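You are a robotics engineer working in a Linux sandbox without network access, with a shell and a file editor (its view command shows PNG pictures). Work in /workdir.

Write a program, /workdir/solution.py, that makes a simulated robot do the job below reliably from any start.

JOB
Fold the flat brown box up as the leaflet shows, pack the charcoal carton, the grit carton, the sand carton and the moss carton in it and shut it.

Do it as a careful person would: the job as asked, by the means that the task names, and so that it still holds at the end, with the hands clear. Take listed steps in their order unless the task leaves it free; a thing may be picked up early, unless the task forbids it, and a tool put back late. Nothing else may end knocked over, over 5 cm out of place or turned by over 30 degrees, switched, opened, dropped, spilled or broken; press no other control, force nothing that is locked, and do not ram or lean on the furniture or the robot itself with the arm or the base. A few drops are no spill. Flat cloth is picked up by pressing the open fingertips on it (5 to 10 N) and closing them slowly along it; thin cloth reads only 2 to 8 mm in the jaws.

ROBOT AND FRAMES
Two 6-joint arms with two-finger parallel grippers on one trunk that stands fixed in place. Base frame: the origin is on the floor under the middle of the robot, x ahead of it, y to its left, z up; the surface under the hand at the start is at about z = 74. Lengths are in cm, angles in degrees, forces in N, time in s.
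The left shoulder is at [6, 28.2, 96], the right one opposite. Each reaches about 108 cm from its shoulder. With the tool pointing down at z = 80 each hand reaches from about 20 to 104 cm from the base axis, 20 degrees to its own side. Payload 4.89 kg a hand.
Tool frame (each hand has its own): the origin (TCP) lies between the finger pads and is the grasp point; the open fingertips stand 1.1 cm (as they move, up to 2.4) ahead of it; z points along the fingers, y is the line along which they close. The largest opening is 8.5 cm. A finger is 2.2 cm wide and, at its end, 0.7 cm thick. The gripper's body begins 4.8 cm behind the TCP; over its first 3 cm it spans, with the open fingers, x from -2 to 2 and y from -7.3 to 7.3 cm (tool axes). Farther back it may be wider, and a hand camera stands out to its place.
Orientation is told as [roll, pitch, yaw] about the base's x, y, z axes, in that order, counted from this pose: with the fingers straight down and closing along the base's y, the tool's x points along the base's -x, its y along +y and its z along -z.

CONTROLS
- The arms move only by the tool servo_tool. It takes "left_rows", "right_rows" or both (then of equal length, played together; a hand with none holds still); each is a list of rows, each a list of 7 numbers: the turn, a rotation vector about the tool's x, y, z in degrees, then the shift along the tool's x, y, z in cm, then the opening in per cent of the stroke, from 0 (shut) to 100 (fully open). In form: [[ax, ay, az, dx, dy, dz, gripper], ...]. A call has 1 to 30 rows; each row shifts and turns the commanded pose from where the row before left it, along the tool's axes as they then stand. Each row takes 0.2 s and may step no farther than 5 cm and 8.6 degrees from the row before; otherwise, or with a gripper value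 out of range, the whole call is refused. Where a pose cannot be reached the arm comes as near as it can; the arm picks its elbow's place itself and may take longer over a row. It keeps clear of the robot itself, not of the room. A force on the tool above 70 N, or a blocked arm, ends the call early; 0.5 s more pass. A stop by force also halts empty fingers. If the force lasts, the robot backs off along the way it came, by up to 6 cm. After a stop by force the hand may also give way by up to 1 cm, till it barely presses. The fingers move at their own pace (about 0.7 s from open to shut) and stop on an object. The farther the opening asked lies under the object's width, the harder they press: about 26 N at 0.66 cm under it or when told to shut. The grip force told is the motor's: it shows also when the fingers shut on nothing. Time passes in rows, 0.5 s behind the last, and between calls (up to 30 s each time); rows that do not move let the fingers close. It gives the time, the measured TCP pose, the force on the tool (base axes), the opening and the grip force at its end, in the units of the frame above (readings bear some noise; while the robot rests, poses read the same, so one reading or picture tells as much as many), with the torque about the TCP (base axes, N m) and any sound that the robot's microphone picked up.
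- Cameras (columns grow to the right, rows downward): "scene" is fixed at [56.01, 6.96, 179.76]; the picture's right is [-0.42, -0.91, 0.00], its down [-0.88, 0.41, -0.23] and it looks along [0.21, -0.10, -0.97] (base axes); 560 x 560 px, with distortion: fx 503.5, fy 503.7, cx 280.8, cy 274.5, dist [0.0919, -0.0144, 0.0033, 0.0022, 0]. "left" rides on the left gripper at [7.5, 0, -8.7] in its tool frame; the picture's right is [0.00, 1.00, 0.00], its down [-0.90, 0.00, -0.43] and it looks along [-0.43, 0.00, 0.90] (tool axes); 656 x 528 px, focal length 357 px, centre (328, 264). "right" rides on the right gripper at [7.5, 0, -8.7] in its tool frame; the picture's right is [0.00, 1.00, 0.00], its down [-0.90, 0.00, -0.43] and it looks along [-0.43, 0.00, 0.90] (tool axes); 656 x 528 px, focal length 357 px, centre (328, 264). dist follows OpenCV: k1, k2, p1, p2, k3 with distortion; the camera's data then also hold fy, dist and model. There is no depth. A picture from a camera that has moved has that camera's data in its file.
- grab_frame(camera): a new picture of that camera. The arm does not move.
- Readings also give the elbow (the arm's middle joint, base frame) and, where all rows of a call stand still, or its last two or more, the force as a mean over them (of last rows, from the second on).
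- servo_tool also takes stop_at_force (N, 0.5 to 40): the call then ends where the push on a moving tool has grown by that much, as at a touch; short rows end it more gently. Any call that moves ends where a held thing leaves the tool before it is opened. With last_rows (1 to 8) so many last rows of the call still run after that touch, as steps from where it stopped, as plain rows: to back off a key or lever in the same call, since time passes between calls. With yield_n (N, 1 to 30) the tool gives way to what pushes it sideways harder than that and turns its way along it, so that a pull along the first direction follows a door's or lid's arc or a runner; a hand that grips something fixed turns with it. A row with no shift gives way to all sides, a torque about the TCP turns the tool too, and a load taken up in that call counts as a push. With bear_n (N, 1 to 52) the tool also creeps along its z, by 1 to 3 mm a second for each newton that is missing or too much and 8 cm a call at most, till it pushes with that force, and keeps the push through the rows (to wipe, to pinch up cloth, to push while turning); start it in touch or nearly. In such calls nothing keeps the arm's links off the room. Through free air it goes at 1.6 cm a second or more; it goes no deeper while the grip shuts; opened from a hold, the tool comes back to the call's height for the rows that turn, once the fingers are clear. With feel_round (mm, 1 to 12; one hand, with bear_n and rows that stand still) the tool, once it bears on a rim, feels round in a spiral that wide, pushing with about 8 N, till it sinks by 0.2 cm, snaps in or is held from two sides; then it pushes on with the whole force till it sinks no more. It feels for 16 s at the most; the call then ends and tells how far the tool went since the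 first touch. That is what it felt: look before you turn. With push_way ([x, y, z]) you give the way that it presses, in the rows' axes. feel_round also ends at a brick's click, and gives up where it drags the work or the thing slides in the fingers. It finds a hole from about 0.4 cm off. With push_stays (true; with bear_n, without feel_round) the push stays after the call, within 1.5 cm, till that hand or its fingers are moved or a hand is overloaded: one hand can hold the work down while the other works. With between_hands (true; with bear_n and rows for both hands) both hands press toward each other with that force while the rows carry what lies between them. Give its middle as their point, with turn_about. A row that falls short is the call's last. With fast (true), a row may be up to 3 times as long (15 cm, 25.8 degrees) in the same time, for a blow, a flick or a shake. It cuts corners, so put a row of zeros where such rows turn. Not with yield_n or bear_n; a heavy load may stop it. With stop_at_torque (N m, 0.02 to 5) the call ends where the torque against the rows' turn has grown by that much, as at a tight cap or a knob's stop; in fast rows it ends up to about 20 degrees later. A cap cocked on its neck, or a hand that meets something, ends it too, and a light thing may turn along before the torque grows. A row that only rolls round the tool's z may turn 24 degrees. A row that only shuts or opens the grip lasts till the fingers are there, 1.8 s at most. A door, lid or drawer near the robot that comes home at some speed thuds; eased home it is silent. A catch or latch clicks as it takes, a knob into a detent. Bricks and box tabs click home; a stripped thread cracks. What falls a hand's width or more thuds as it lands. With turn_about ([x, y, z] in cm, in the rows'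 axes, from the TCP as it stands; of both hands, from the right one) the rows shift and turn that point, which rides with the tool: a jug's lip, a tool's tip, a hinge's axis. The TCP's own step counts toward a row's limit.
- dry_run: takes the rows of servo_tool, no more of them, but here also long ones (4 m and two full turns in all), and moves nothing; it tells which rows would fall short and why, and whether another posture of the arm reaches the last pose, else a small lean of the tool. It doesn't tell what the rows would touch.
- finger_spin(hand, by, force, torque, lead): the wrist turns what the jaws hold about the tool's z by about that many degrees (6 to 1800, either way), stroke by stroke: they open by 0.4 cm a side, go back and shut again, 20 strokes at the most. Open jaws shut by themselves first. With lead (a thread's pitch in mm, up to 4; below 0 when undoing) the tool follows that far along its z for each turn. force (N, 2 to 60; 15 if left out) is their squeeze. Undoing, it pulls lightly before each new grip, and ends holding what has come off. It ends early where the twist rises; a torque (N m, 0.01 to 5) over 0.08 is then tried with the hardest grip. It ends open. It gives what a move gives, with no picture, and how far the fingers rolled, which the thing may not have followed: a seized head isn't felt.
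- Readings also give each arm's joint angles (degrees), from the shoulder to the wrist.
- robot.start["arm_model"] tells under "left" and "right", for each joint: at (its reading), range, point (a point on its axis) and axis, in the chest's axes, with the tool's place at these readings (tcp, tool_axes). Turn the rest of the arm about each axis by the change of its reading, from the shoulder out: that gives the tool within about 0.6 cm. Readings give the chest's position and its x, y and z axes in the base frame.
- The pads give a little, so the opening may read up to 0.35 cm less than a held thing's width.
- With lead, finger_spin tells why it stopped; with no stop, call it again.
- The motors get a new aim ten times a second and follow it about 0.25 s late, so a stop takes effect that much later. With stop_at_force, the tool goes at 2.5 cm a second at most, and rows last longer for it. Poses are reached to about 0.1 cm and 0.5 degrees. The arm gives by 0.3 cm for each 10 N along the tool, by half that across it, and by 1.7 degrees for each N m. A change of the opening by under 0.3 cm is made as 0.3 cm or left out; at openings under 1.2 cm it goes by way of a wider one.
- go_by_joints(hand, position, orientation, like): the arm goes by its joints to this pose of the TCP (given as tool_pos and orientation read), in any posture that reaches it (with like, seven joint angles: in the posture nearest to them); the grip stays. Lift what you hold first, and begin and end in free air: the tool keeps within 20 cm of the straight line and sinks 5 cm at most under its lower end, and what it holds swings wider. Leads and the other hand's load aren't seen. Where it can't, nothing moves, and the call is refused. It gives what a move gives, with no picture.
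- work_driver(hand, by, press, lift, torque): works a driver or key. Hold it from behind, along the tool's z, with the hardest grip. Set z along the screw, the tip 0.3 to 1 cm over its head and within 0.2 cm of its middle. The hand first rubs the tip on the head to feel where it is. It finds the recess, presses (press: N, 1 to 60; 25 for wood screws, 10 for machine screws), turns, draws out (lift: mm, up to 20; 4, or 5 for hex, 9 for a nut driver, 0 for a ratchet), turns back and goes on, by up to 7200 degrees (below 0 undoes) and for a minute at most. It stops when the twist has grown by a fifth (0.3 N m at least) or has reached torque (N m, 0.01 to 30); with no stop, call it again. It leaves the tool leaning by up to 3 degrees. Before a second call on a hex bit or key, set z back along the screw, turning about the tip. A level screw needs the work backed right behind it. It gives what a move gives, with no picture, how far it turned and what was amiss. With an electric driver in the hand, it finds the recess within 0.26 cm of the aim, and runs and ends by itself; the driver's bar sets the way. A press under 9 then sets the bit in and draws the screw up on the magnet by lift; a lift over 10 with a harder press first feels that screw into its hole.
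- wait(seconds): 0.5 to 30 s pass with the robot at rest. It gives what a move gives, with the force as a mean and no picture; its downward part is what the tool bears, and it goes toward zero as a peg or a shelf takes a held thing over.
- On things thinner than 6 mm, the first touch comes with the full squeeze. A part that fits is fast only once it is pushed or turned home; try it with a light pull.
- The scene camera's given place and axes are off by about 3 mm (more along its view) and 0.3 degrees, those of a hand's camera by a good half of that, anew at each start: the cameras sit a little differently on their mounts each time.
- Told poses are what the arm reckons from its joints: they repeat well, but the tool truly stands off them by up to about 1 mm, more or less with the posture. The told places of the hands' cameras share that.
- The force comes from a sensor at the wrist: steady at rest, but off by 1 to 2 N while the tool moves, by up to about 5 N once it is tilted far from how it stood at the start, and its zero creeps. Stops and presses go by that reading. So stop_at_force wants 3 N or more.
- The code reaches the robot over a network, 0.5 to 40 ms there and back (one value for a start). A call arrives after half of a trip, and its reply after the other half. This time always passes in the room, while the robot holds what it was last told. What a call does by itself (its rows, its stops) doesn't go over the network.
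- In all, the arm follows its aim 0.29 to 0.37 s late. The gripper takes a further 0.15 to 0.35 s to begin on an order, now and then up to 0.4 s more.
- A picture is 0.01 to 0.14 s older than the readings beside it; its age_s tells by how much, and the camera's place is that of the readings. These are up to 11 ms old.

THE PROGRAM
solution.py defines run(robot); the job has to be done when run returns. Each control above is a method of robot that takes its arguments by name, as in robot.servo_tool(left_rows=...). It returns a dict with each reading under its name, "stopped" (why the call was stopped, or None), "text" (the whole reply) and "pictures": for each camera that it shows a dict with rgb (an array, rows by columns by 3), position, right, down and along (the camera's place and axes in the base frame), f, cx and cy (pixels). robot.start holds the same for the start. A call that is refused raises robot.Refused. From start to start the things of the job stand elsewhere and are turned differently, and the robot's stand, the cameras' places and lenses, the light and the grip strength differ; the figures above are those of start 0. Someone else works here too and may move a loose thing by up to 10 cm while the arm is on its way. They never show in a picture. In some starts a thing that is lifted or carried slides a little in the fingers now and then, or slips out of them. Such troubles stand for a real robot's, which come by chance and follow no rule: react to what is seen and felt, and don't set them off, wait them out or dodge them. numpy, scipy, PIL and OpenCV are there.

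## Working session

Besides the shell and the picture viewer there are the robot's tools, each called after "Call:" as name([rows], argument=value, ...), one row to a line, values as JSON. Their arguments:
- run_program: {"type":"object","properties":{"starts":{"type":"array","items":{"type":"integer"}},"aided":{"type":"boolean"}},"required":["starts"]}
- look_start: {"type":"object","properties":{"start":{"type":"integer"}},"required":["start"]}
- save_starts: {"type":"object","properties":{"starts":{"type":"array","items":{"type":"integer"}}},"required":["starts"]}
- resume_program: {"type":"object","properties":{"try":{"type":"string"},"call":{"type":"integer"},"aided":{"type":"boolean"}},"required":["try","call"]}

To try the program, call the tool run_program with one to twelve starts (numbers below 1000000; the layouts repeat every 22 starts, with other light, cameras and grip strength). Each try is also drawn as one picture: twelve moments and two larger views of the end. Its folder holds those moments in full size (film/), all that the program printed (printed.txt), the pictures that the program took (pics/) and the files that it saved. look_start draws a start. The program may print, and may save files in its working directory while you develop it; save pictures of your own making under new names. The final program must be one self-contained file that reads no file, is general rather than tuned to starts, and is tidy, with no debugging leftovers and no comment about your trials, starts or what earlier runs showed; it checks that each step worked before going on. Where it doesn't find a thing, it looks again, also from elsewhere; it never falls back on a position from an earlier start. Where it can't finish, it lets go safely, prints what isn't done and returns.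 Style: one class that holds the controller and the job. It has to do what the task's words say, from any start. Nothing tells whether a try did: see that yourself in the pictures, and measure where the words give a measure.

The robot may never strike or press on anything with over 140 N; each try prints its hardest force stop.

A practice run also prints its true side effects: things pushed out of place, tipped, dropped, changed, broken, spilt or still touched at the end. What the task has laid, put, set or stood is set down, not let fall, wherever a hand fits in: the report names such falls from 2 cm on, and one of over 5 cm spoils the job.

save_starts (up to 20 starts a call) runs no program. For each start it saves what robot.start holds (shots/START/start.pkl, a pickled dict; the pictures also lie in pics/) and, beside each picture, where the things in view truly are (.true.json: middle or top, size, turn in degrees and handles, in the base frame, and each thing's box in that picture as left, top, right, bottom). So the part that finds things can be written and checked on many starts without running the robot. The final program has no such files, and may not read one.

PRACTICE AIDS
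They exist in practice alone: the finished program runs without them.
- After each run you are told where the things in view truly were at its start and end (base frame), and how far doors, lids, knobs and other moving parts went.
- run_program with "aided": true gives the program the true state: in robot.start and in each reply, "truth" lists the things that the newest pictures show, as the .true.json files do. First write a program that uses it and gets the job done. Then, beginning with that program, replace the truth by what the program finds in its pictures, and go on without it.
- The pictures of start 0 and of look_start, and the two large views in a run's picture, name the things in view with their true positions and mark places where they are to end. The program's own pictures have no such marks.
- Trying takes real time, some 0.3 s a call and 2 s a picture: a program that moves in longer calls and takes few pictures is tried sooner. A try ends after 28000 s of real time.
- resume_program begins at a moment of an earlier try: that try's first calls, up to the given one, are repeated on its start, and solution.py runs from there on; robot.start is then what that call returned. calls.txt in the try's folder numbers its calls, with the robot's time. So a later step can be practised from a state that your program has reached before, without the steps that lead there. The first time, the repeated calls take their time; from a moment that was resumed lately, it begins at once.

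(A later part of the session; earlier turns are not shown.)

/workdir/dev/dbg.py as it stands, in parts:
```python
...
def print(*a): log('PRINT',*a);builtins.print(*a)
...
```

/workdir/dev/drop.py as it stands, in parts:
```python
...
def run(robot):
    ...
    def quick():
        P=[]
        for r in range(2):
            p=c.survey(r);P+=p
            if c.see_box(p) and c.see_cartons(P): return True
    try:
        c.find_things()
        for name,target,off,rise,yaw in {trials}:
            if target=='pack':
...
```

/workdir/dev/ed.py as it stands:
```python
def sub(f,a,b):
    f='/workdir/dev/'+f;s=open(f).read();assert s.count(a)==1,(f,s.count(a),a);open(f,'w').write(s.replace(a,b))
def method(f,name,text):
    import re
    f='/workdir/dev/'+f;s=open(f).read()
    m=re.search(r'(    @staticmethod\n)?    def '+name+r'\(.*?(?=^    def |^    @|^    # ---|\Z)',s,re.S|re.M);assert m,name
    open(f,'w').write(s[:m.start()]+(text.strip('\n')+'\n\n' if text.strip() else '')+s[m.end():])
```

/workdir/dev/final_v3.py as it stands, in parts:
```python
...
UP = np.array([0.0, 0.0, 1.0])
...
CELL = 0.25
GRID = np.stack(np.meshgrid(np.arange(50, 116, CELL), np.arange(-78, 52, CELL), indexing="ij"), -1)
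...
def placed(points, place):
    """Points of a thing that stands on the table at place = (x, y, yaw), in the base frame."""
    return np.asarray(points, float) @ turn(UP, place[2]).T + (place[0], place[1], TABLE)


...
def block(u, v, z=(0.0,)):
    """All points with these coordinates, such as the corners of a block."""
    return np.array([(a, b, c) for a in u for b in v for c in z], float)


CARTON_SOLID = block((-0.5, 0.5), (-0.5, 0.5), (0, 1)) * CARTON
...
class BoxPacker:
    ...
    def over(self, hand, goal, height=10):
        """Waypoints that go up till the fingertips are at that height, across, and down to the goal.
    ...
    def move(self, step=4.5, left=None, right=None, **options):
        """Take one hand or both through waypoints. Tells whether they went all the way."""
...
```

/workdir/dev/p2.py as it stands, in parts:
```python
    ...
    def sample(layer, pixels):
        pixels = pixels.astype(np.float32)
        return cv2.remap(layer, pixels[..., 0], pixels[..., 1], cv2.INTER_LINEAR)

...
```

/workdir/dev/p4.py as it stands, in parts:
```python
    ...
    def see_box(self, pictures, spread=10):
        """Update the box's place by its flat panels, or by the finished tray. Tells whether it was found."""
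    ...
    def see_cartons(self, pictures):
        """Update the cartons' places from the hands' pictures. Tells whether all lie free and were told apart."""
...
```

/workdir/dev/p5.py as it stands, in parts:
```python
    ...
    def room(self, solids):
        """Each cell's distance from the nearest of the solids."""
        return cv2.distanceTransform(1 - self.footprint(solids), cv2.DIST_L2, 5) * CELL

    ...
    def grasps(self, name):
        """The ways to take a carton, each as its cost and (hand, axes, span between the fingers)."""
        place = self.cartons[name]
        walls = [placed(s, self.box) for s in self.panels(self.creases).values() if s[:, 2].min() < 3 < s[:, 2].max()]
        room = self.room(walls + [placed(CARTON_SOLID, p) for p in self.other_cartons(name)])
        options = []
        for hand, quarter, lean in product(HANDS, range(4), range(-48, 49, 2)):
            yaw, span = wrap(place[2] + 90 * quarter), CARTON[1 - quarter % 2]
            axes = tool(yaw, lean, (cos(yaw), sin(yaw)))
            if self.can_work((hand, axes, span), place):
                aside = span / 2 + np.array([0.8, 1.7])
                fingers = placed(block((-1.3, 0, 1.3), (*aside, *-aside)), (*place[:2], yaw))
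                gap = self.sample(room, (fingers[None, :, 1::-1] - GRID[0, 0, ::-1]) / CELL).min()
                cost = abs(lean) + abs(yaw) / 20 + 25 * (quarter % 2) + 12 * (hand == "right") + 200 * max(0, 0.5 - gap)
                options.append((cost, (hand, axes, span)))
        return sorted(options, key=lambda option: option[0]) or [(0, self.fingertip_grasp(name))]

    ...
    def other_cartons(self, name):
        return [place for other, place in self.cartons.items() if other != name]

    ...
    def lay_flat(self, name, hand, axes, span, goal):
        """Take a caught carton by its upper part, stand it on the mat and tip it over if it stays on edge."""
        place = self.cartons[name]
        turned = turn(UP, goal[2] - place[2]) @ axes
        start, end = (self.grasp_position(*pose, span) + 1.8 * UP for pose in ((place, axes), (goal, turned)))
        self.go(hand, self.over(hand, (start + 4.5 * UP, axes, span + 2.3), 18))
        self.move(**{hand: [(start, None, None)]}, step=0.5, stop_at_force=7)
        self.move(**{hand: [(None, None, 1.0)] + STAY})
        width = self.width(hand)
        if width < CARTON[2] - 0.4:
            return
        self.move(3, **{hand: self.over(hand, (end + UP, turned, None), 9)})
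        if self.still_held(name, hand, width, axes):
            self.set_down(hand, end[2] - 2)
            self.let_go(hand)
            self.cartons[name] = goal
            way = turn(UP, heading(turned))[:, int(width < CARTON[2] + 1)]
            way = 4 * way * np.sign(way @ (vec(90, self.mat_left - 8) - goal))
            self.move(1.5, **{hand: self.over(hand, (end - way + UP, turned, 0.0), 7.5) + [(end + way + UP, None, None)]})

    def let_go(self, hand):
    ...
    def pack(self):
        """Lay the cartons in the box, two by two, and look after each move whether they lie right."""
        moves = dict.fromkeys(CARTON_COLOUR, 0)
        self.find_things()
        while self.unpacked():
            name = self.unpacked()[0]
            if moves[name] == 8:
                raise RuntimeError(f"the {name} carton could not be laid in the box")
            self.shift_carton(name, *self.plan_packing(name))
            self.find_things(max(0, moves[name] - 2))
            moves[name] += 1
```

```bash
cd /workdir/dev; cat p2.py; cat dbg.py; cat x2.py
```

```text
    # ------------------------------------------------------------------ seeing

    def look(self, *cameras):
        """New pictures, analysed and corrected for how their cameras sit."""
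        pictures = [self.analyse(self.robot.grab_frame(camera=c)["pictures"][c], c) for c in cameras]
        return [self.remount(p, self.mount_error[p["camera"]]) for p in pictures]

    @staticmethod
    def remount(picture, error):
        """The picture with its camera shifted along, and turned about, the camera's own axes."""
        axes = np.array([picture["right"], picture["down"], picture["along"]], float)
        right, down, along = axes @ turn(error[3:] @ axes, 1).T
        return dict(picture, position=picture["position"] + error[:3] @ axes, right=right, down=down, along=along)

    def analyse(self, picture, camera):
        """Add layers to a picture: which pixels are clear of the fingers, card or mat, and their colours."""
        rgb = cv2.GaussianBlur(np.asarray(picture["rgb"], np.float32), (0, 0), 0.7) + 4
        red, green, blue = np.moveaxis(np.log(rgb), -1, 0)
        blueness, greenness, bright = blue - red, green - (red + blue) / 2, rgb.max(-1)
        clear = np.pad(np.ones_like(bright[3:-3, 3:-3]), 3)
        if camera in HANDS:
            rows, columns = np.indices(bright.shape)
            below = (rows - picture["cy"]) / picture["f"] - 0.18 + 0.043 * self.tip_length(self.width(camera))
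            aside = abs(columns - picture["cx"]) / picture["f"] - self.width(camera) / 28 + 0.02
            clear[(below > 0.45) | ((below > 0) & (aside > 0) & (aside < 0.16 + 1.6 * below))] = 0
        # The mat is the bluest large area on the table. It tells the camera's colour cast,
        # and how much a bright exposure has washed the colours out.
        plain = clear * (abs(greenness - 0.06) < 0.15) * (bright > 40)
        on_table = self.top_view(picture, blueness)[self.top_view(picture, plain) > 0.99]
        mat = (plain > 0) & (abs(blueness - np.percentile(np.append(on_table, 0.3), 85)) < 0.2)
        if mat.any():
            gain = np.interp(np.median(bright[mat]), (110, 200), (1, 1.8))
            blueness = 0.3 + gain * (blueness - np.median(blueness[mat]))
            greenness = 0.06 + gain * (greenness - np.median(greenness[mat]))
        warmth = np.clip(-(blueness + 0.08) / 0.4, -1, 1) * (greenness < 0.3) * (bright > 24)
        return dict(picture, camera=camera, smooth=rgb, clear=clear, warmth=(warmth * clear).astype(np.float32),
                    mat=plain * (abs(blueness - 0.35) < 0.2), colour=np.dstack([blueness, greenness]))

    @staticmethod
    def project(picture, points):
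        """Pixels and depths of points of the base frame."""
        axes = np.array([picture["right"], picture["down"], picture["along"]], float)
        x, y, depth = np.moveaxis((points - np.asarray(picture["position"], float)) @ axes.T, -1, 0)
        x, y = x / np.maximum(depth, 0.5), y / np.maximum(depth, 0.5)
        if picture.get("dist") is not None:
            k1, k2, p1, p2, k3 = picture["dist"]
            r = np.minimum(x * x + y * y, 1.5)
            k = 1 + k1 * r + k2 * r ** 2 + k3 * r ** 3
            x, y = x * k + 2 * p1 * x * y + p2 * (r + 2 * x * x), y * k + 2 * p2 * x * y + p1 * (r + 2 * y * y)
        pixels = np.stack([picture["cx"] + picture["f"] * x, picture["cy"] + picture.get("fy", picture["f"]) * y], -1)
        return pixels.astype(np.float32), depth

    @staticmethod
    def sample(layer, pixels):
        pixels = pixels.astype(np.float32)
        return cv2.remap(layer, pixels[..., 0], pixels[..., 1], cv2.INTER_LINEAR)

    def top_view(self, picture, layer, height=0.0):
        points = np.dstack([GRID, np.full(GRID.shape[:2], TABLE + height)])
        return self.sample(layer, self.project(picture, points)[0])

    @staticmethod
    def footprint(solids):
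        """The cells of the top view that convex solids cover."""
        cover = np.zeros(GRID.shape[:2], np.uint8)
        for solid in solids:
            corners = np.round((solid[:, :2] - GRID[0, 0]) / CELL).astype(np.int32)
            cv2.fillConvexPoly(cover, cv2.convexHull(corners[:, ::-1].copy()), 1)
        return cover

    def outline(self, picture, solids):
        """Points along the outline that convex solids show in a picture, and its outward normals."""
        cover = np.zeros(picture["clear"].shape, np.uint8)
        points, normals = [np.zeros((0, 3))], [np.zeros((0, 2))]
        for solid in solids:
            pixels, depth = self.project(picture, solid)
            if depth.min() < 2:
                return points[0], normals[0]
            hull = cv2.convexHull(pixels, returnPoints=False)[:, 0]
            cv2.fillConvexPoly(cover, np.round(pixels[hull]).astype(np.int32), 1)
            for a, b in zip(hull, np.roll(hull, -1)):
                count = int(np.linalg.norm(solid[b] - solid[a]) / 0.45)
                along = pixels[b] - pixels[a]
                if count > 2 and np.linalg.norm(along) > 5:
                    points.append(np.linspace(solid[a], solid[b], count + 1)[1:-1])
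                    normals.append(np.tile((along[1], -along[0]) / np.linalg.norm(along), (count - 1, 1)))
        points, normals = np.vstack(points), np.vstack(normals)
        if not len(points):
            return points, normals
        beside = (self.project(picture, points)[0] + 2.5 * normals)[None]
        keep = (self.sample(cover, beside)[0] == 0) & (self.sample(picture["clear"], beside)[0] > 0.9)
        return points[keep], normals[keep]

    def edges(self, picture, solids, reach):
        """Where card gives way to mat within reach of the solids' outline.

        Gives the points that have such an edge, their normals and the edges' offsets in pixels.
        """
        points, normals = self.outline(picture, solids)
        if not len(points):
            return points, normals, np.zeros(0)
        pixels, depth = self.project(picture, points)
        span = int(np.clip(reach * picture["f"] / np.median(depth), 2, 30))
        steps = np.arange(-span - 4, span + 4.1, 0.5)
        profile = self.sample(picture["warmth"], pixels[:, None] + steps[:, None] * normals[:, None])
        windows = np.lib.stride_tricks.sliding_window_view(profile, 17, axis=1)
        inside, outside = windows[..., :6].mean(-1), windows[..., -6:].mean(-1)
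        fall = windows[..., 4:8].mean(-1) - windows[..., 9:13].mean(-1)
        score = fall * (inside > 0.35) * (outside < -0.55) * (1 - 0.3 * abs(steps[8:-8]) / span)
        offset, found = steps[8:-8][score.argmax(1)], score.max(1) > 0.4
        across = offset[:, None] + np.arange(-3, 3.1, 0.5)
        colours = self.sample(picture["smooth"], pixels[:, None] + across[..., None] * normals[:, None])
        colours -= 0.8 * colours.mean(-1, keepdims=True)
        slope = np.maximum(np.einsum("nkc,nc->nk", np.diff(colours, axis=1), colours[:, -1] - colours[:, 0]), 1e-3) ** 2
        offset = offset + slope @ np.arange(-2.75, 2.8, 0.5) / slope.sum(1)
        return points[found], normals[found], offset[found]

    def misfit(self, picture, solids, place, reach):
        """How far the box's outline lies off a picture's edges, point by point.

        Also gives how that changes with the box's place and with the camera's, and each point's weight.
        """
        points, normals, offset = self.edges(picture, [placed(s, place) for s in solids], reach)
        pixels, depth = self.project(picture, points)
        scale = picture["f"] / depth
        axes = [picture["right"], picture["down"], picture["along"]]
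        ways = [vec(1, 0), vec(0, 1), np.radians(np.cross(UP, points - vec(*place[:2])))]
        ways += [-axis for axis in axes] + [np.radians(np.cross(points - picture["position"], axis)) for axis in axes]
        shifts = [self.project(picture, points + 0.1 * way)[0] - pixels for way in ways]
        slope = [(shift * normals).sum(1) / 0.1 / scale for shift in shifts]
        return offset / scale, np.stack(slope, 1), np.minimum(scale / 9, 1) ** 3

    @staticmethod
    def solve(miss, slope, weight, reach, stiffness):
        """The change that best removes the misses, with little heed to those that stand out."""
        change = np.zeros(len(stiffness))
        for tolerance in np.geomspace(reach, 0.15, 6):
            trust = weight / (1 + ((miss - slope @ change) / tolerance) ** 2) ** 2
            change = np.linalg.solve((slope.T * trust) @ slope + np.diag(stiffness), slope.T @ (trust * miss))
        return change

    def fit_box(self, pictures, solids, place):
        """Move the box's place till its outline lies on the pictures' edges. Also gives how many points agree."""
        for reach in (2, 1, 0.5):
            miss, slope, weight = map(np.concatenate, zip(*[self.misfit(p, solids, place, reach) for p in pictures]))
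            change = self.solve(miss, slope[:, :3], weight, reach, (0.02, 0.02, 1e-4))
            place = place + change
        return place, int((abs(miss - slope[:, :3] @ change) < 0.3).sum())

    def calibrate(self, pictures):
        """Work out how the cameras really sit on their mounts, from several views of the box at rest."""
        solids, parts = list(self.panels(self.creases).values()), []
        for picture in pictures:
            miss, slope, weight = self.misfit(picture, solids, self.box, 1.2)
            mounts = [slope[:, 3:] * (camera == picture["camera"]) for camera in CAMERAS]
            parts.append((miss, np.hstack([slope[:, :3], *mounts]), weight))
        change = self.solve(*map(np.concatenate, zip(*parts)), 1.5, [1e-4] * 3 + [0.7] * 12 + [0.2] * 6)
        self.box = self.box + change[:3]
        for camera, error in zip(CAMERAS, change[3:].reshape(3, 6)):
            self.mount_error[camera] = self.mount_error[camera] + error

    @staticmethod
    def panels(angles):
        """The corners of each panel in the box frame, with the creases bent by these angles."""
        frames, solids = {None: (np.eye(3), np.zeros(3))}, {}
        for name, (parent, way, corners) in PANELS.items():
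            out = vec(*way)
            crease = out * corners[0][0] + UP * CARD / 2
            bend = turn(np.cross(out, UP), angles.get(name, 0))
            axes, origin = frames[parent]
            axes, origin = frames[name] = axes @ bend, origin + axes @ (crease - bend @ crease)
            flat = [out * d + abs(np.cross(out, UP)) * s + UP * z for z in (0, CARD) for d, s in corners]
            solids[name] = np.array(flat) @ axes.T + origin
        return solids

    def search_box(self, pictures, solids, guess, yaws):
        """The place at which the box's shape covers the most card and has the most mat around it."""
        on_mat = GRID[..., 0] > self.mat_near + 0.5
        views = [self.top_view(p, p["warmth"]) for p in pictures]
        views = [(view * (abs(view) > 0.6) * on_mat)[::2, ::2].astype(np.float32) for view in views]
        anchor = np.round((guess[:2] - GRID[0, 0]) / CELL / 2).astype(int)
        best = (-np.inf, guess)
        for yaw in yaws:
            score = 0
            for picture, view in zip(pictures, views):
                eye = np.asarray(picture["position"], float)
                rays = [placed(s, (*guess[:2], yaw)) - eye for s in solids]
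                shape = self.footprint([eye + r * (TABLE - eye[2]) / np.minimum(r[:, 2:], -3) for r in rays])[::2, ::2]
                kernel = 3.0 * shape - 2.0 * cv2.dilate(shape, np.ones((9, 9), np.uint8))
                score = score + cv2.filter2D(view, -1, kernel, anchor=(int(anchor[1]), int(anchor[0])),
                                             borderType=cv2.BORDER_CONSTANT)
            if score.max() > best[0]:
                best = (score.max(), np.array([*GRID[::2, ::2][np.unravel_index(score.argmax(), score.shape)], yaw]))
        return best[1]

    def measure_mat(self, pictures):
        """Find the mat's near and left edges. Tells whether enough of it is in view."""
        mat = np.max([self.top_view(p, p["mat"]) for p in pictures], 0) > 0.5
        mat = cv2.morphologyEx(mat.astype(np.uint8), cv2.MORPH_OPEN, np.ones((5, 5), np.uint8))
        _, labels, stats, _ = cv2.connectedComponentsWithStats(mat)
        mat = mat * (stats[labels, cv2.CC_STAT_AREA] * CELL ** 2 > 300)
        rows, columns = np.flatnonzero(mat.sum(1) * CELL > 15), np.flatnonzero(mat.sum(0) * CELL > 15)
        if not len(rows) or not len(columns):
            return False
        self.mat_near, self.mat_left = GRID[rows[0], 0, 0], GRID[0, columns[-1], 1]
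        return True

    def stands(self, picture, name):
        """Whether a folded panel stands square: the flutes of its cut top edge show where they should.

        The flap's edge runs along the flutes, so it is told by the mat that shows where it lay.
        """
        if name == "flap":
            bed = placed(block(np.arange(-4, 6), (-34.3, -33.8, -33.3)), self.box)
            return self.sample(picture["warmth"], self.project(picture, bed)[0][None]).mean() < -0.3
        solid = self.panels({**self.creases, "back wall": 0})[name]
        start, end = solid[solid[:, 2] > solid[:, 2].max() - 0.01].reshape(2, 2, 3).mean(0)
        way, along = (end - start) / apart(start, end), np.arange(0, min(apart(start, end), 8), 0.08)
        beside = start + block(*[np.arange(-1.4, 1.5, 0.1)] * 2)[..., None] * np.cross(UP, way)
        lines = np.linspace(beside[:, 0], beside[:, 1] + along[-1] * way, len(along), axis=1)
        shade = np.log(20 + self.sample(picture["smooth"][..., 0], self.project(picture, placed(lines, self.box))[0]))
        window = np.hanning(len(along)) / np.hanning(len(along)).sum()
        shade = shade - (shade @ window)[:, None]
        ripple = abs((shade * window) @ np.exp(2j * np.pi * along / FLUTE))
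        return (ripple / np.sqrt(shade ** 2 @ window + 0.003)).max() > 0.4

    def lid_tilt(self, pictures):
        """How far the lid stands open: the tilt at which its print looks the same in two pictures."""
        tilts, likeness = np.arange(-4, 40, 0.5), []
        u, along = np.meshgrid(np.arange(-6.5, 6.6, 0.15), np.arange(6, 15, 0.15))
        for tilt in tilts:
            points = placed(np.dstack([u, along * cos(tilt) - 8.65, along * sin(tilt) + 5.6]), self.box)
            views = [self.sample(p["smooth"][..., 0], self.project(p, points)[0]) for p in pictures]
            a, b = (view - cv2.GaussianBlur(view, (0, 0), 5) for view in views)
            likeness.append((a * b).sum() / (np.linalg.norm(a) * np.linalg.norm(b) + 1))
        return tilts[np.argmax(likeness)] if max(likeness) > 0.4 else 90

    def blot(self, picture, solids):
        """The picture with the places where the solids show marked as not clear."""
        clear = picture["clear"].copy()
        for solid in solids:
            pixels, depth = self.project(picture, solid)
            if depth.min() > 2:
                cv2.fillConvexPoly(clear, np.round(cv2.convexHull(pixels)).astype(np.int32), 0)
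        return dict(picture, clear=clear)

    def rims(self, picture, spots, cell):
        """For a level grid of spots, how clear an edge runs along each side of a carton's outline round them."""
        pixels = self.project(picture, spots)[0]
        patch = np.log(20 + self.sample(picture["smooth"], pixels))
        along, across = (np.einsum("ijc,ijc->ij", slope, slope) for slope in np.gradient(patch, cell, axis=(0, 1)))
        grain = (along - across) / (along + across + 0.15) * (self.sample(picture["clear"], pixels) > 0.99)
        sides = []
        for axis, sign in ((0, 1), (1, -1)):
            strip = [int(length / cell) | 1 for length in (CARTON[1 - axis] - 0.6, 0.35)]
            edge = cv2.blur(sign * grain, tuple(strip[::sign]))
            sides.append([np.roll(edge, way * round((CARTON[axis] / 2 - 0.1) / cell), axis) for way in (-1, 1)])
        return np.array(sides)

    def carton_scores(self, picture, place, reach, cell):
        """Spots round a place, and how well the picture's edges fit a carton at each that is turned as the place is."""
        steps = np.arange(-reach - 4, reach + 4, cell)
        grid = np.concatenate(np.meshgrid(steps, steps, CARD * self.in_box(place), indexing="ij"), -1)
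        spots, eye = placed(grid, place), (picture["position"] - vec(*place[:2])) @ turn(UP, place[2])
        top, foot = (self.rims(picture, spots + z * UP, cell) for z in (CARTON[2], 0))
        sides = [*top[0], *top[1]] + [np.where(eye[axis] > grid[..., axis], *foot[axis]) for axis in (0, 1)]
        inner = (slice(round(4 / cell), -round(4 / cell)),) * 2
        return spots[inner][..., :2], (0.7 * np.mean(sides, 0) + 0.3 * np.min(sides, 0))[inner]

    def fit_carton(self, picture, place):
        """The exact place of a carton near a place, how unlike each carton's colour it is and how clearly it shows.

        Glare washes a colour out, till it is equally like them all. Gives None if no carton is there.
        """
        fits = []
        for yaw in place[2] + np.arange(-12, 13, 1.5):
            spots, score = self.carton_scores(picture, (*place[:2], yaw), 1.5, 0.1)
            fits.append((score.max(), (*spots.reshape(-1, 2)[score.argmax()], yaw)))
        clarity, place = max(fits)
        body = placed(block(np.linspace(-2.7, 2.7, 12), np.linspace(-1.8, 1.8, 9), (0.3, 1.2, 2.1)), place)
        pixels = self.project(picture, body)[0][None]
        white = self.sample(picture["smooth"], pixels).min(-1)
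        colour = np.median(self.sample(picture["colour"], pixels)[white <= np.percentile(white, 30)], 0)
        strength = np.interp(np.percentile(white, 15), (70, 210), (1, 0))
        unlike = (colour - strength * np.array(list(CARTON_COLOUR.values()))) ** 2 @ (1, 4)
        like_card, off_mat = colour[0] < -0.25 and colour[1] < 0.2, place[1] > self.mat_left + 7
        return (np.array(place), unlike, clarity) if clarity > (0.65 if like_card or off_mat else 0.5) else None

    def spot_cartons(self, picture):
        """The carton-shaped things on or by the mat in one picture, as fit_carton gives them."""
        low, high, peaks = np.array([self.mat_near - 2, self.box[1] - 26]), np.array([112, self.mat_left + 12]), []
        middle, half = (low + high) / 2, (high - low) / 2
        for yaw in range(-90, 90, 9):
            spots, score = self.carton_scores(picture, (*middle, yaw), np.linalg.norm(half), 0.22)
            in_bounds = (abs(spots - middle) < half).all(-1)
            keep = (score == cv2.dilate(score, np.ones((15, 15)))) & (score > 0.3) & in_bounds
            peaks += [(value, (*spot, yaw)) for value, spot in zip(score[keep], spots[keep])]
        peaks.sort(reverse=True)
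        places = [place for i, (_, place) in enumerate(peaks) if all(apart(place, other) > 3 for _, other in peaks[:i])]
        return list(filter(None, (self.fit_carton(picture, place) for place in places[:8])))

    def spot_colour(self, picture, name):
        """The place of a carton that does not lie flat: the largest patch of its colour near where it was last."""
        place, hues = self.cartons[name], [CARTON_COLOUR[name], *CARTON_COLOUR.values(), *GROUND_COLOURS]
        alike = ((picture["colour"][..., None, :] - hues) ** 2 @ (1, 4)).argmin(-1) == 0
        alike = self.top_view(picture, picture["clear"] * alike * (picture["smooth"].min(-1) < 130), 3.5)
        patch = (cv2.blur(alike, (7, 7)) > 0.45) & (np.linalg.norm(GRID - place[:2], axis=-1) < 11)
        outlines = cv2.findContours(patch.T.astype(np.uint8), cv2.RETR_EXTERNAL, cv2.CHAIN_APPROX_SIMPLE)[0]
        if not outlines:
            raise RuntimeError(f"the {name} carton was not found where it slipped")
        middle, _, yaw = cv2.minAreaRect(max(outlines, key=cv2.contourArea))
        return np.array([*GRID[0, 0] + CELL * np.array(middle), place[2] + wrap(yaw - place[2], 90)])


# ---------------- dev only
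import sys,pickle,builtins,traceback
np.set_printoptions(precision=2,suppress=True,linewidth=200)
_f=open('log.txt','w')
def log(*a):
    _f.write(' '.join(map(str,a))+'\n');_f.flush()
def print(*a): log('PRINT',*a);builtins.print(*a)
class Spy:
    def __init__(s,r): s.r=r;s.start=r.start;s.Refused=r.Refused;s.T={};s.n=0;s.note(r.start);s.pics=[];s.job=None
    def note(s,r):
        t=r.get('truth') or []
        for x in (t if isinstance(t,list) else t['things']): s.T[x['name']]=x
    def hinges(s):
        b=s.T.get('flat brown box')
        if not b: return ''
        return f"true {b['centre']} {wrap(b['yaw']-180):.0f} tilt {b['tilt']} "+' '.join(''.join(w[0] for w in n[15:].split()).upper()+'=%.0f'%t['now'] for n,t in sorted(s.T.items()) if 'now' in t and 'box' in n and abs(t['now'])>1)
    def where(s): return '>'.join(f'{f.name}:{f.lineno}' for f in traceback.extract_stack()[:-2] if f.filename==__file__ and f.name not in('move','go','go_both','run','<listcomp>','look','wrapped'))[-60:]
    def grab_frame(s,camera):
        r=s.r.grab_frame(camera=camera);s.n+=1;s.note(r);j=s.job
        s.pics.append(dict(n=s.n,cam=camera,where=s.where(),T=dict(s.T),box=j.box.copy(),creases=dict(j.creases),width={h:j.width(h) for h in HANDS},mat=(j.mat_near,j.mat_left),packed={},mount=dict(j.mount_error),pressing=j.pressing,clicks=j.clicks,bench=j.bench,cartons=dict(j.cartons)))
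        pickle.dump(s.pics,open('pics.pkl','wb'))
        return r
    def wait(s,**k): s.n+=1;return s.r.wait(**k)
    def servo_tool(s,**k):
        r=s.r.servo_tool(**k);s.n+=1;j=s.job;j.reading=r
        o=f"{s.n} t={r['time_s']:.0f} {s.where()}"
        for h in HANDS:
            if h+'_rows' in k: o+=f" {h[0]} {j.tip(h)} F{j.force(h).round(1)} w{j.width(h)}"
        if j.pressing and HOLDS[j.pressing][0]+'_rows' not in k: o+=f' pin{j.force(HOLDS[j.pressing][0]).round()}'.replace('.','')
        x=[l for l in r['text'].split('\n') if any(w in l for w in('heard','leant','short'))]
        log(o,r['stopped'] or '',*x)
        return r
def _wrap(name,after):
    f=getattr(BoxPacker,name)
    def wrapped(s,*a,**k):
        r=f(s,*a,**k);after(s,r,*a);return r
    setattr(BoxPacker,name,wrapped)
_wrap('see_box',lambda s,r,*a:log('  BOX',r,s.box,s.robot.hinges()))
_wrap('see_cartons',lambda s,r,*a:log('  CARTONS',r,*[f"{k} {p}"+(f" e{p[:2]-s.robot.T[k+' carton']['centre'][:2]}" if k+' carton' in s.robot.T else '') for k,p in s.cartons.items()]))
_wrap('stands',lambda s,r,p,n:log('  STANDS',n,r))
_wrap('lid_tilt',lambda s,r,*a:log('  LID',r,s.robot.hinges()))
def make(robot):
    spy=Spy(robot);spy.job=BoxPacker(spy);return spy.job
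def _peek(s,r,*a):
    if 'truth' in s.robot.start and s.pressing: s.robot.grab_frame(HOLDS[s.pressing][0]);log('  ==',s.robot.hinges())
for _n in ('raise_front_wall','roll_front_wall','lock_tabs'): _wrap(_n,_peek)
_wrap('inspect',lambda s,r,*a:log('  ==',s.robot.hinges()))
_wrap('calibrate',lambda s,r,*a:log('  CAL',s.box,*s.mount_error.values()))
def run(robot):
    c=make(robot)
    if type(robot).__name__=='Mock': robot.patch(c,globals())
    try: c.work()
    except Exception: log(traceback.format_exc());print('CRASH',traceback.format_exc()[-200:])
```

```bash
cd /workdir/dev; cat p6.py; ls ../runs | tail -15; cat ../runs/093_start1130/printed.txt
```

```text
    # ------------------------------------------------------------------ folding

    def pull_blank(self):
        """Slide the blank to where both hands reach all of it, its near side over the table's edge."""
        spots = np.array([(-1, 9, 0), (-1, -20, 0)])
        axes = tool(-60, 28, (-0.7, 0.7)), tool(60)
        for _ in range(8):
            if all(abs(self.bench - self.box) < (1.3, 1.8, 3)):
                return
            self.clear_bench()
            # The fingertips slip on the card, so they go farther than it should. It turns
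            # only while it slides, so the way bends to the right by as much as it has to turn.
            travel = self.to_box(placed(spots, self.bench)) - spots
            travel *= min(1.25, 18 / np.linalg.norm(travel, axis=1).max())
            bend = turn(UP, -self.box[2]) @ vec(0, -min(6, 1.5 * max(0, abs(self.box[2]) - 2)))
            shares = np.linspace(0, 1, int(np.hypot(np.linalg.norm(travel, axis=1).max(), 2 * bend[1]) / 0.8) + 3)
            steps = [(0, 1.5), (0, 0.5), (0, 0), *((s, -0.5) for s in shares), (1, -0.5), (1, 0.5), (1, 24), (1, 24)]
            points = [spots + (s - 0.1) * travel + (1 - abs(2 * s - 1)) * bend + z * UP for s, z in steps]
            ways = [[self.at(pair[i], axes[i], facing=UP) for pair in points] for i in (0, 1)]
            self.go_both(*[self.over(hand, way[0]) for hand, way in zip(HANDS, ways)])
            self.go_both(*ways)
            if not self.see_box(self.look(*CAMERAS), spread=35):
                self.find_things()
        raise RuntimeError("the blank could not be slid into reach")

    def pin(self, hold):
        """Hold the card down with one hand while the other finds out exactly where it lies."""
        hand, spot, _, point, view = HOLDS[hold]
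        other = HANDS[1 - HANDS.index(hand)]
        for _ in range(4):
            if self.pressing == hold and apart(self.tip(hand), spot) < 1.5:
                return
            self.release()
            self.go(other, self.over(other, self.at(point, view), 20))
            self.press(hold)
            self.see_box(self.look(other, "scene"))
        raise RuntimeError("the box did not stay under the holding hand")

    def inspect(self, hand, v, names):
        """Look from above whether panels that were folded stand as they should."""
        self.go(hand, self.over(hand, self.at((-2, v, 19), tool(0))) + STAY)
        picture = self.look(hand)[0]
        self.see_box([picture])
        fallen = [name for name in names if not self.stands(picture, name)]
        self.creases.update(dict.fromkeys(fallen, 0))
        if fallen:
            raise RuntimeError(f"the {' and the '.join(fallen)} did not stay up")

    def unfolded(self, names):
        return [name for name in names if self.creases.get(name) != 90]

    def lift_edge(self, hand, spot, out, axes, push, track):
        """Bend a flat panel up: push on its edge, and let friction carry it along a track of (inward, up) steps."""
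        def edge(inward, z):
            return self.at(spot - inward * out + z * UP, axes, facing=out)

        self.go(hand, self.over(hand, edge(-0.7, 1), 10))
        for harder in (0, 2, 4):
            zero, bite = self.force(hand) @ out, 0.03 * push
            # The near edges overhang the table, and a push on the far ones bends the arm upward.
            start, depth = {-1: (-0.6, -0.6), 0: (-0.2, -0.2), 1: (-0.2, -0.5)}[out[0]]
            self.go(hand, [edge(-0.7, z) for z in (0.3, start, start)])
            for _ in range(6):
                self.go(hand, [edge(bite, depth)] * 2, step=0.4)
                missing, height = push + harder - (self.force(hand) @ out - zero), self.tip(hand)[2]
                already_up = (spot - self.tip(hand)) @ out > 0.6
                if already_up or missing < 2 and height < 0.09:
                    break
                bite += np.clip(0.045 * missing, 0, 0.5)
                depth -= np.clip(height, 0, 0.3)
            self.go(hand, [edge(bite + inward, depth + z) for inward, z in track], step=0.5)
            if already_up or self.force(hand) @ out - zero > 1.8:
                return
            self.go(hand, [edge(-1, track[-1][1])])
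        raise RuntimeError("a panel's edge could not be lifted")

    def fold_over(self, name, along, push, end, dwell, drift=0.0):
        """Fold a flat panel far past upright with the right hand, so that it springs back to upright."""
        _, way, corners = PANELS[name]
        out, length, axes = vec(*way), max(d for d, _ in corners) - corners[0][0], tool(90)
        crease, radius = out * corners[0][0] + vec(0, along), 0.76 * length

        def beside(r, z, aside=0.0):
            return self.at(crease + r * out + vec(0, aside, z), axes, facing=out)

        self.lift_edge("right", crease + length * out, out, axes, push,
                       [((length - 0.6) * (1 - cos(a)), (length - 0.3) * sin(a)) for a in range(4, 57, 4)])
        # The panel now stands off the table, so the fingertips can take it again from lower down.
        self.go("right", [beside(length + 1, 0.8 * length)] + [beside(length + 0.8, 0.3)] * 2
                + [beside(length * cos(a) + CARD / 2, length * sin(a) - 1.2) for a in (21, 60)], step=0.6)
        laying = [beside(radius * cos(a) + CARD / 2 * sin(a), radius * sin(a) + CARD / 2 * (1 - cos(a)), drift)
                  for a in np.linspace(90, end, 10)]
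        self.go("right", laying + STAY * dwell, step=0.8)
        self.go("right", laying[::-3] + [beside(4, radius + 0.5, drift)], step=2)
        self.creases[name] = 90

    def raise_sides(self):
        """Fold both sides up. Their ears end splayed outward."""
        sides = ("near side", "far side")
        self.pin("floor from the front")
        for name in self.unfolded(sides):
            self.fold_over(name, along=-1, push=18, end=183, dwell=30)
        self.creases.update({name: -44 for name in PANELS if name.endswith(" ear")})
        self.inspect("right", -17, sides)

    def fold_ear(self, hand, name, lean):
        """Sweep an ear inward round its upright crease, well past square."""
        parent, (_, end), _ = PANELS[name]
        side, axes, way = PANELS[parent][1][0], tool(0, lean, (0, end)), []
        for a in np.linspace(-55, 170, 19):
            along, normal = vec(-side * sin(a), end * cos(a)), vec(side * cos(a), end * sin(a))
            crease = vec(side * 8.75, end * 8.35, np.interp(a, (40, 90), (1.1, 2.5)))
            point = crease + np.interp(a, (30, 90), (4.8, 4)) * along + CARD / 2 * normal
            way.append(self.at(point, axes, facing=normal, thick=1.25))
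        self.go(hand, self.over(hand, way[0], 8))
        self.go(hand, way + STAY * 5, step=1.3)
        self.go(hand, way[:12:-2] + [(way[14][0] + 6 * UP, None, None)], step=2)
        self.creases[name] = 90

    def fold_ears(self):
        """Fold the four ears in, each hand those at its own end while the other holds the floor."""
        for hold, hand, end, lean, lookout in (("floor from the front", "right", "back", 12, -17),
                                               ("floor from the back", "left", "front", 24, 16)):
            ears = self.unfolded((f"far {end} ear", f"near {end} ear"))
            if ears:
                self.pin(hold)
                for name in ears:
                    self.fold_ear(hand, name, lean)
                self.inspect(hand, lookout, ears)

    def fork(self, v, z, lean, opening):
        """The waypoint for the left hand astride the front wall, with its inner fingertip at (v, z)."""
        axes = tool(0, lean)
        return self.at(vec(PINCH, v, z) + axes[:, 1] * opening / 2, axes, opening)

    def raise_front_wall(self):
        """Bend the front wall's free end off the table, wedge the fingers under it and lead the whole wall up."""
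        # A light push and a high track break the upper crease of the wall itself, and spare the inner wall's.
        self.creases["wall top"] = 28
        self.lift_edge("left", vec(0, 19.7), vec(*FRONT), tool(0), 13,
                       [(0.04, 0.9), (0.16, 1.8), (0.62, 3.5), (1.2, 4.3), (1.8, 5), (2.7, 5.2), (3.2, 5.3)])
        self.go("left", [self.at((0, 21.3, 5), tool(0))] + [self.fork(21.6, 0.75, 30, 0)] * 3, step=1)
        zero = self.force("left")
        self.go("left", [self.fork(v, z, 30, 0) for v, z in ((19, 0.75), (15.6, 1.7))], step=0.8)
        self.go("left", [self.fork(9.2 + 6.7 * cos(a), 6.7 * sin(a), 30, 0) for a in range(25, 101, 5)], step=0.6)
        if np.linalg.norm((self.force("left") - zero)[1:]) < 1.5:
            raise RuntimeError("the front wall did not come up")
        self.creases["front wall"] = 90

    def roll_front_wall(self):
        """Roll the inner wall down over the ears with one finger while the other backs the front wall."""
        def rolled(angle):
            top, lean = min(angle - 10, 97), np.interp(angle, (50, 90, 155), (24, 18, 0))
            v = 8.65 - 0.7 * sin(top) - 4.5 * sin(angle) + CARD / 2 * cos(angle)
            z = 5.45 + 0.7 * cos(top) + 4.5 * cos(angle) + CARD / 2 * sin(angle)
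            return self.fork(v, z, lean, (np.interp(angle, (85, 105), (9.1, 8.75)) - v) / cos(lean))

        self.pin("floor from the back")
        if "inner wall" in self.creases:
            # The wall has sprung half open, and comes upright again when its inner part is pushed down.
            way = [self.fork(8.65 + 6.8 * cos(a), 6.8 * sin(a), 45 - a / 5, 5.3) for a in range(60, 136, 5)]
            self.go("left", self.over("left", way[0], 13))
        else:
            self.raise_front_wall()
            way = [self.fork(8.6 - o * cos(24), 6.8 + o * sin(24), 24, o) for o in np.linspace(0.5, 4.3, 8)]
            way += [rolled(angle) for angle in range(55, 101, 5)]
        self.move(0.6, left=way)
        self.creases.update({"wall top": 90, "inner wall": 90})
        for angle in range(108, 159, 10):
            self.move(0.6, left=[rolled(angle - 5), rolled(angle)])
        # A slight pull upward lets the tabs ride over the floor to their slots.
        for pull in (0, 0.3, 0.6):
            for v, z, opening in ((7.1, 1.7, 1.7), (7.5, 1.9, 1.3), (8.3, 1.9, 0)):
                self.move(0.4, left=[self.fork(v, z + pull, 0, opening)] * 3)
            if 0.7 < self.width("left") < 1.1:
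                return
        self.move(left=[(None, None, 7)] + STAY)
        raise RuntimeError("the inner wall did not come down against the front wall")

    def lock_tabs(self):
        """Ease the tabs into their slots, and press on the double wall's top till both have clicked."""
        _, v, z = self.tip("left")
        for down, opening in ((0.4, 0), (0.5, 1.3), (0.5, 2.6)):
            self.move(0.4, left=[self.at((PINCH, v, z - down), tool(0), opening)] * 3)
        self.go("left", [self.at((PINCH, v, 7), tool(0), 2.6)], step=2)
        for u in (0, -4, 4):
            above = self.at((u, v - 0.2, 7), tool(0))
            self.go("left", [above] * 3 + [self.at((u, v - 0.2, 4.4), tool(0))] * 5 + [above], step=0.5)
            if self.clicks >= 2:
                return
        raise RuntimeError("the tabs did not click home")

    def fold_front_wall(self):
        """Raise the front wall, roll it over the ears and lock it."""
        self.roll_front_wall()
        self.lock_tabs()

    def make_room_for_lid(self):
        """Slide the box leftward by its front wall, so that both hands can get at the lid."""
        grip = (PINCH, 8.3, 1.5)
        self.go("left", self.over("left", self.at(grip, tool(0), 3.0), 8), step=2)
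        self.release()
        self.move(left=[(None, None, 0.0)] + STAY)
        self.go("right", self.over("right", self.at((0, -16, 24), tool(90))))
        goal = self.box = self.bench + (0.7, 10, 0)
        self.move(left=[self.at(grip, tool(0))] + STAY, step=1.5)
        self.let_go("left")
        if not self.see_box(self.look("right", "scene")) or apart(self.box, goal) > 2.5:
            raise RuntimeError("the box did not come along")

    def raise_back_wall(self):
        """Crease the back wall: it stays pinned to the table while the tray is stood up against it."""
        def tray_at(angle, gap=-0.45):
            normal = vec(0, cos(angle), sin(angle))
            point = vec(0, -8.65, CARD / 2) + (17.45 + gap) * normal + 2.5 * vec(0, -sin(angle), cos(angle))
            return self.at(point, tool(0, 30), facing=normal)

        self.pin("back wall")
        self.go("left", [self.at((0, 12, 8), tool(0, 30)), tray_at(0, 1), tray_at(0, 0), tray_at(0)])
        self.go("left", [tray_at(a) for a in range(5, 96, 5)] + STAY * 15)
        stood = self.force("left")[2] > 4
        self.go("left", [tray_at(a) for a in range(90, 44, -5)])
        self.go("left", [tray_at(45, 2), tray_at(45, 8)])
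        if not stood:
            raise RuntimeError("the back wall was not creased")
        self.creases["back wall"] = 22

    def fold_wings_and_flap(self):
        """Fold the lid's two wings and its flap in while the left hand holds the lid flat."""
        self.pin("lid")
        for name in self.unfolded(("near wing", "far wing")):
            self.fold_over(name, along=-22.5, push=15, end=174, dwell=5, drift=-3)
            self.go("right", [self.at((u, -32, 8), tool(90)) for u in (self.tip("right")[0], 13)])
        for name in self.unfolded(("flap",)):
            self.fold_over(name, along=0, push=15, end=155, dwell=5)
        self.inspect("right", -35, ("near wing", "far wing", "flap"))
        self.release()
        self.go("left", [self.at((0, -10, 20), tool(0, 30))])

084_start1136
084_start1141
084_start1142
084_start1143
085_start1122
085_start1124
085_start1125
085_start1126
085_start1128
085_start1137
085_start1138
085_start1139
085_start1140
085_start1145
093_start1130
DROP 14 charcoal box (3.3, 9.5) 90 -> [3.2 6.3 3.4] y94 t90 LOST
   rescue 46 [ 2.9 22.4  3.4] y111 t90 None
   rescue 70 [2.4 6.6 3.4] y109 t90 None
   rescue 89 [2.4 6.6 3.4] y109 t90 None
```

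```bash
cd /workdir/dev; grep -n "aside = span\|fingers = placed\|gap = " final_v3.py; python - <<'E'
from ed import *
sub('p5.py','''        room = self.room(walls + [placed(CARTON_SOLID, p) for p in self.other_cartons(name)])
''','''        room = self.room(walls + [placed(CARTON_SOLID, p) for p in self.other_cartons(name) if name != self.slipped])
''')
sub('p5.py','''                aside = span / 2 + np.array([0.8, 1.7])
                fingers = placed(block((-1.3, 0, 1.3), (*aside, *-aside)), (*place[:2], yaw))
                gap = self.sample(room, (fingers[None, :, 1::-1] - GRID[0, 0, ::-1]) / CELL).min()
''','''                jaws = placed(block((-1.3, 0, 1.3), np.linspace(-1, 1, 13) * (span / 2 + 1.7)), (*place[:2], yaw))
                gap = self.sample(room, (jaws[None, :, 1::-1] - GRID[0, 0, ::-1]) / CELL).min()
''')
sub('p5.py','''            self.move(1.5, **{hand: self.over(hand, (end - way + UP, turned, 0.0), 7.5) + [(end + way + UP, None, None)]})
''','''            sweep = self.over(hand, (end - way + UP, turned, 0.0), 7.5) + [(end + way + UP, None, None)]
            self.move(1.5, **{hand: sweep})
''')
sub('p2.py','''        if not outlines:
''','''        if max(map(cv2.contourArea, outlines), default=0) * CELL ** 2 < 4:
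''')
E
python drop.py "box=np.array([69.9,6,1.]),mat_left=35" "[('charcoal','box',(3.3,9.5),7,90),('charcoal','box',(3.3,11.5),7,90),('charcoal','grit',(0,0),3.2,40)]"
```

```text
693:                fingers = placed(block((-1.3, 0, 1.3), (-span / 2 - 1.7, span / 2 + 1.7)), (*place[:2], yaw))
694:                gap = self.sample(room, (fingers[None, :, 1::-1] - GRID[0, 0, ::-1]) / CELL).min()
```

Call:
resume_program(try="084_start1130", call=148, aided=true)

```text
start 1130: the program ran to its end; ended at 431 s after 66 calls; force stops 0; side effects: none; picture: runs/094_start1130/film.png
truly, at the start (base frame, cm): flat brown box middle [75.6, -1.2, 74.1], turned -162.0 degrees; charcoal carton middle [71.0, 27.0, 75.0], turned 168.0 degrees; flat brown box inside top [75.7, -1.4, 74.3], turned -162.0 degrees; grit carton middle [85.0, 31.0, 75.0], turned -104.0 degrees; sand carton middle [101.7, 23.0, 75.0], turned -171.0 degrees; moss carton middle [91.0, 17.3, 75.0], turned 6.0 degrees; finial middle [68.2, 43.4, 75.4], turned -90.0 degrees; finial middle [68.2, 48.0, 75.4], turned -90.0 degrees; finial middle [72.8, 43.4, 75.4], turned -90.0 degrees; finial middle [72.8, 48.0, 75.4], turned -90.0 degrees; flat brown box right back ear middle [68.4, -15.5, 74.1], turned to 0.0 degrees (shut 90.0, open 0.0); corner post middle [81.8, 46.5, 81.9], turned -90.0 degrees; flat brown box right side middle [64.9, -4.8, 74.1], turned to -0.0 degrees (shut 90.0, open 0.0); flat brown box back wall middle [79.2, -12.0, 74.1], turned to -0.0 degrees (shut 90.0, open 0.0); corner post middle [86.4, 46.5, 81.9], turned -90.0 degrees; flat brown box right lid wing middle [72.9, -25.8, 74.1], turned to 0.0 degrees (shut 90.0, open 0.0)
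truly, at the end (base frame, cm): flat brown box middle [69.9, 5.8, 74.1], turned -180.0 degrees; charcoal carton middle [73.3, 14.2, 80.7], turned -91.0 degrees; flat brown box inside top [69.9, 5.7, 74.3], turned -180.0 degrees; grit carton middle [85.0, 31.0, 75.0], turned -104.0 degrees; sand carton middle [101.7, 23.0, 75.0], turned -171.0 degrees; moss carton middle [91.0, 17.3, 75.0], turned 6.0 degrees; flat brown box lid flap middle [70.1, -21.5, 85.9], turned to 82.8 degrees (shut 90.0, open 0.0); flat brown box left lid wing middle [78.2, -14.2, 82.2], turned to 91.1 degrees (shut 90.0, open 0.0); flat brown box lid middle [70.0, -14.9, 80.2], turned to -1.4 degrees (shut 90.0, open 0.0); flat brown box right lid wing middle [61.9, -14.3, 82.2], turned to 90.6 degrees (shut 90.0, open 0.0); flat brown box wall top middle [69.8, 14.2, 79.5], turned to 89.5 degrees (shut 90.0, open 0.0); flat brown box left front ear middle [75.6, 14.2, 76.8], turned to 89.6 degrees (shut 90.0, open 0.0); flat brown box front wall middle [69.8, 14.5, 76.8], turned to 89.5 degrees (shut 90.0, open 0.0); flat brown box inner wall middle [69.8, 13.8, 76.8], turned to 89.8 degrees (shut 90.0, open 0.0); corner post middle [81.8, 46.5, 81.9], turned -90.0 degrees; flat brown box right front ear middle [64.1, 14.1, 76.8], turned to 89.6 degrees (shut 90.0, open 0.0)
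truly, parts that move: flat brown box right back ear turns from 90 (shut) to 0 (open) degrees: 0 at the start, 0 to 88.6 on the way, 88.6 at the end; flat brown box right side turns from 90 (shut) to 0 (open) degrees: -0 at the start, -0 to 89.6 on the way, 89.6 at the end; flat brown box back wall turns from 90 (shut) to 0 (open) degrees: -0 at the start, -0 to 27.5 on the way, 27.5 at the end; flat brown box right lid wing turns from 90 (shut) to 0 (open) degrees: 0 at the start, 0 to 90.6 on the way, 90.6 at the end; flat brown box lid flap turns from 90 (shut) to 0 (open) degrees: 82.8 at the start, 82.8 to 82.8 on the way, 82.8 at the end; flat brown box left lid wing turns from 90 (shut) to 0 (open) degrees: 91.1 at the start, 91.1 to 91.1 on the way, 91.1 at the end; flat brown box lid turns from 90 (shut) to 0 (open) degrees: -1.3 at the start, -1.4 to -1.3 on the way, -1.4 at the end; flat brown box wall top turns from 90 (shut) to 0 (open) degrees: 89.5 at the start, 89.5 to 89.5 on the way, 89.5 at the end
DROP 14 charcoal box (3.3, 9.5) 90 -> [3.2 8.3 6.7] y-91 t1 found
NOPICK charcoal [3.2 8.3 6.7] y-91 t1
NOPICK charcoal [3.3 8.3 6.7] y-91 t1
```

```bash
cd /workdir/dev; python - <<'E'
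from ed import *
sub('p5.py','''            if moves[name] == 8:
''','''            if moves[name] == 8:
                self.slipped = name
''')
s=open('drop.py').read()
s=s.replace("if c.see_box(p) and c.see_cartons(P): return True","""if c.see_box(p) and c.see_cartons(P):
                t=c.robot.T[name+' carton']
                if t['centre'][2]<75.7: return True
                print('   seen as flat');c.slipped=name;return False""")
open('drop.py','w').write(s)
E
python drop.py "box=np.array([69.9,6,1.]),mat_left=35" "[('charcoal','box',(3.3,9.5),7,90),('charcoal','box',(3.3,8.7),7,90),('charcoal','box',(3.3,11.5),7,90),('charcoal','grit',(0,0),3.2,40)]"
```

```text
(no output)
```

Call:
resume_program(try="084_start1130", call=148, aided=true)

```text
start 1130: the program ran to its end; ended at 467 s after 89 calls; force stops 0; side effects: none; picture: runs/095_start1130/film.png
truly, at the start (base frame, cm): flat brown box middle [75.6, -1.2, 74.1], turned -162.0 degrees; charcoal carton middle [71.0, 27.0, 75.0], turned 168.0 degrees; flat brown box inside top [75.7, -1.4, 74.3], turned -162.0 degrees; grit carton middle [85.0, 31.0, 75.0], turned -104.0 degrees; sand carton middle [101.7, 23.0, 75.0], turned -171.0 degrees; moss carton middle [91.0, 17.3, 75.0], turned 6.0 degrees; finial middle [68.2, 43.4, 75.4], turned -90.0 degrees; finial middle [68.2, 48.0, 75.4], turned -90.0 degrees; finial middle [72.8, 43.4, 75.4], turned -90.0 degrees; finial middle [72.8, 48.0, 75.4], turned -90.0 degrees; flat brown box right back ear middle [68.4, -15.5, 74.1], turned to 0.0 degrees (shut 90.0, open 0.0); corner post middle [81.8, 46.5, 81.9], turned -90.0 degrees; flat brown box right side middle [64.9, -4.8, 74.1], turned to -0.0 degrees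 (shut 90.0, open 0.0); flat brown box back wall middle [79.2, -12.0, 74.1], turned to -0.0 degrees (shut 90.0, open 0.0); corner post middle [86.4, 46.5, 81.9], turned -90.0 degrees; flat brown box right lid wing middle [72.9, -25.8, 74.1], turned to 0.0 degrees (shut 90.0, open 0.0)
truly, at the end (base frame, cm): flat brown box middle [69.9, 5.8, 74.1], turned -180.0 degrees; charcoal carton middle [73.0, 23.1, 77.1], turned 90.0 degrees; flat brown box inside top [69.9, 5.7, 74.3], turned -180.0 degrees; grit carton middle [85.0, 31.0, 75.0], turned -104.0 degrees; sand carton middle [101.7, 23.0, 75.0], turned -171.0 degrees; moss carton middle [91.0, 17.3, 75.0], turned 6.0 degrees; flat brown box lid flap middle [70.1, -21.4, 85.9], turned to 82.8 degrees (shut 90.0, open 0.0); flat brown box right lid wing middle [61.9, -14.3, 82.2], turned to 90.6 degrees (shut 90.0, open 0.0); flat brown box lid middle [70.0, -14.9, 80.2], turned to -1.5 degrees (shut 90.0, open 0.0); flat brown box left lid wing middle [78.2, -14.2, 82.2], turned to 91.1 degrees (shut 90.0, open 0.0); corner post middle [81.8, 46.5, 81.9], turned -90.0 degrees; finial middle [68.2, 43.4, 75.4], turned -90.0 degrees; corner post middle [86.4, 46.5, 81.9], turned -90.0 degrees; finial middle [72.8, 43.4, 75.4], turned -90.0 degrees; finial middle [68.2, 48.0, 75.4], turned -90.0 degrees; finial middle [72.8, 48.0, 75.4], turned -90.0 degrees
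truly, parts that move: flat brown box right back ear turns from 90 (shut) to 0 (open) degrees: 0 at the start, 0 to 88.6 on the way, 88.6 at the end; flat brown box right side turns from 90 (shut) to 0 (open) degrees: -0 at the start, -0 to 89.6 on the way, 89.6 at the end; flat brown box back wall turns from 90 (shut) to 0 (open) degrees: -0 at the start, -0 to 27.6 on the way, 27.6 at the end; flat brown box right lid wing turns from 90 (shut) to 0 (open) degrees: 0 at the start, 0 to 90.6 on the way, 90.6 at the end; flat brown box lid flap turns from 90 (shut) to 0 (open) degrees: 82.8 at the start, 82.8 to 82.8 on the way, 82.8 at the end; flat brown box left lid wing turns from 90 (shut) to 0 (open) degrees: 91.1 at the start, 91.1 to 91.1 on the way, 91.1 at the end; flat brown box lid turns from 90 (shut) to 0 (open) degrees: -1.3 at the start, -1.5 to -1.3 on the way, -1.5 at the end; flat brown box wall top turns from 90 (shut) to 0 (open) degrees: 89.5 at the start, 89.5 to 89.5 on the way, 89.5 at the end
DROP 14 charcoal box (3.3, 9.5) 90 -> [2.2 5.9 3.4] y93 t90 LOST
   rescue 46 [ 3.  23.1  3.1] y84 t90 None
   rescue 70 [ 3.  17.2  3.1] y90 t90 None
   rescue 89 [ 3.  17.2  3.1] y90 t90 None
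```

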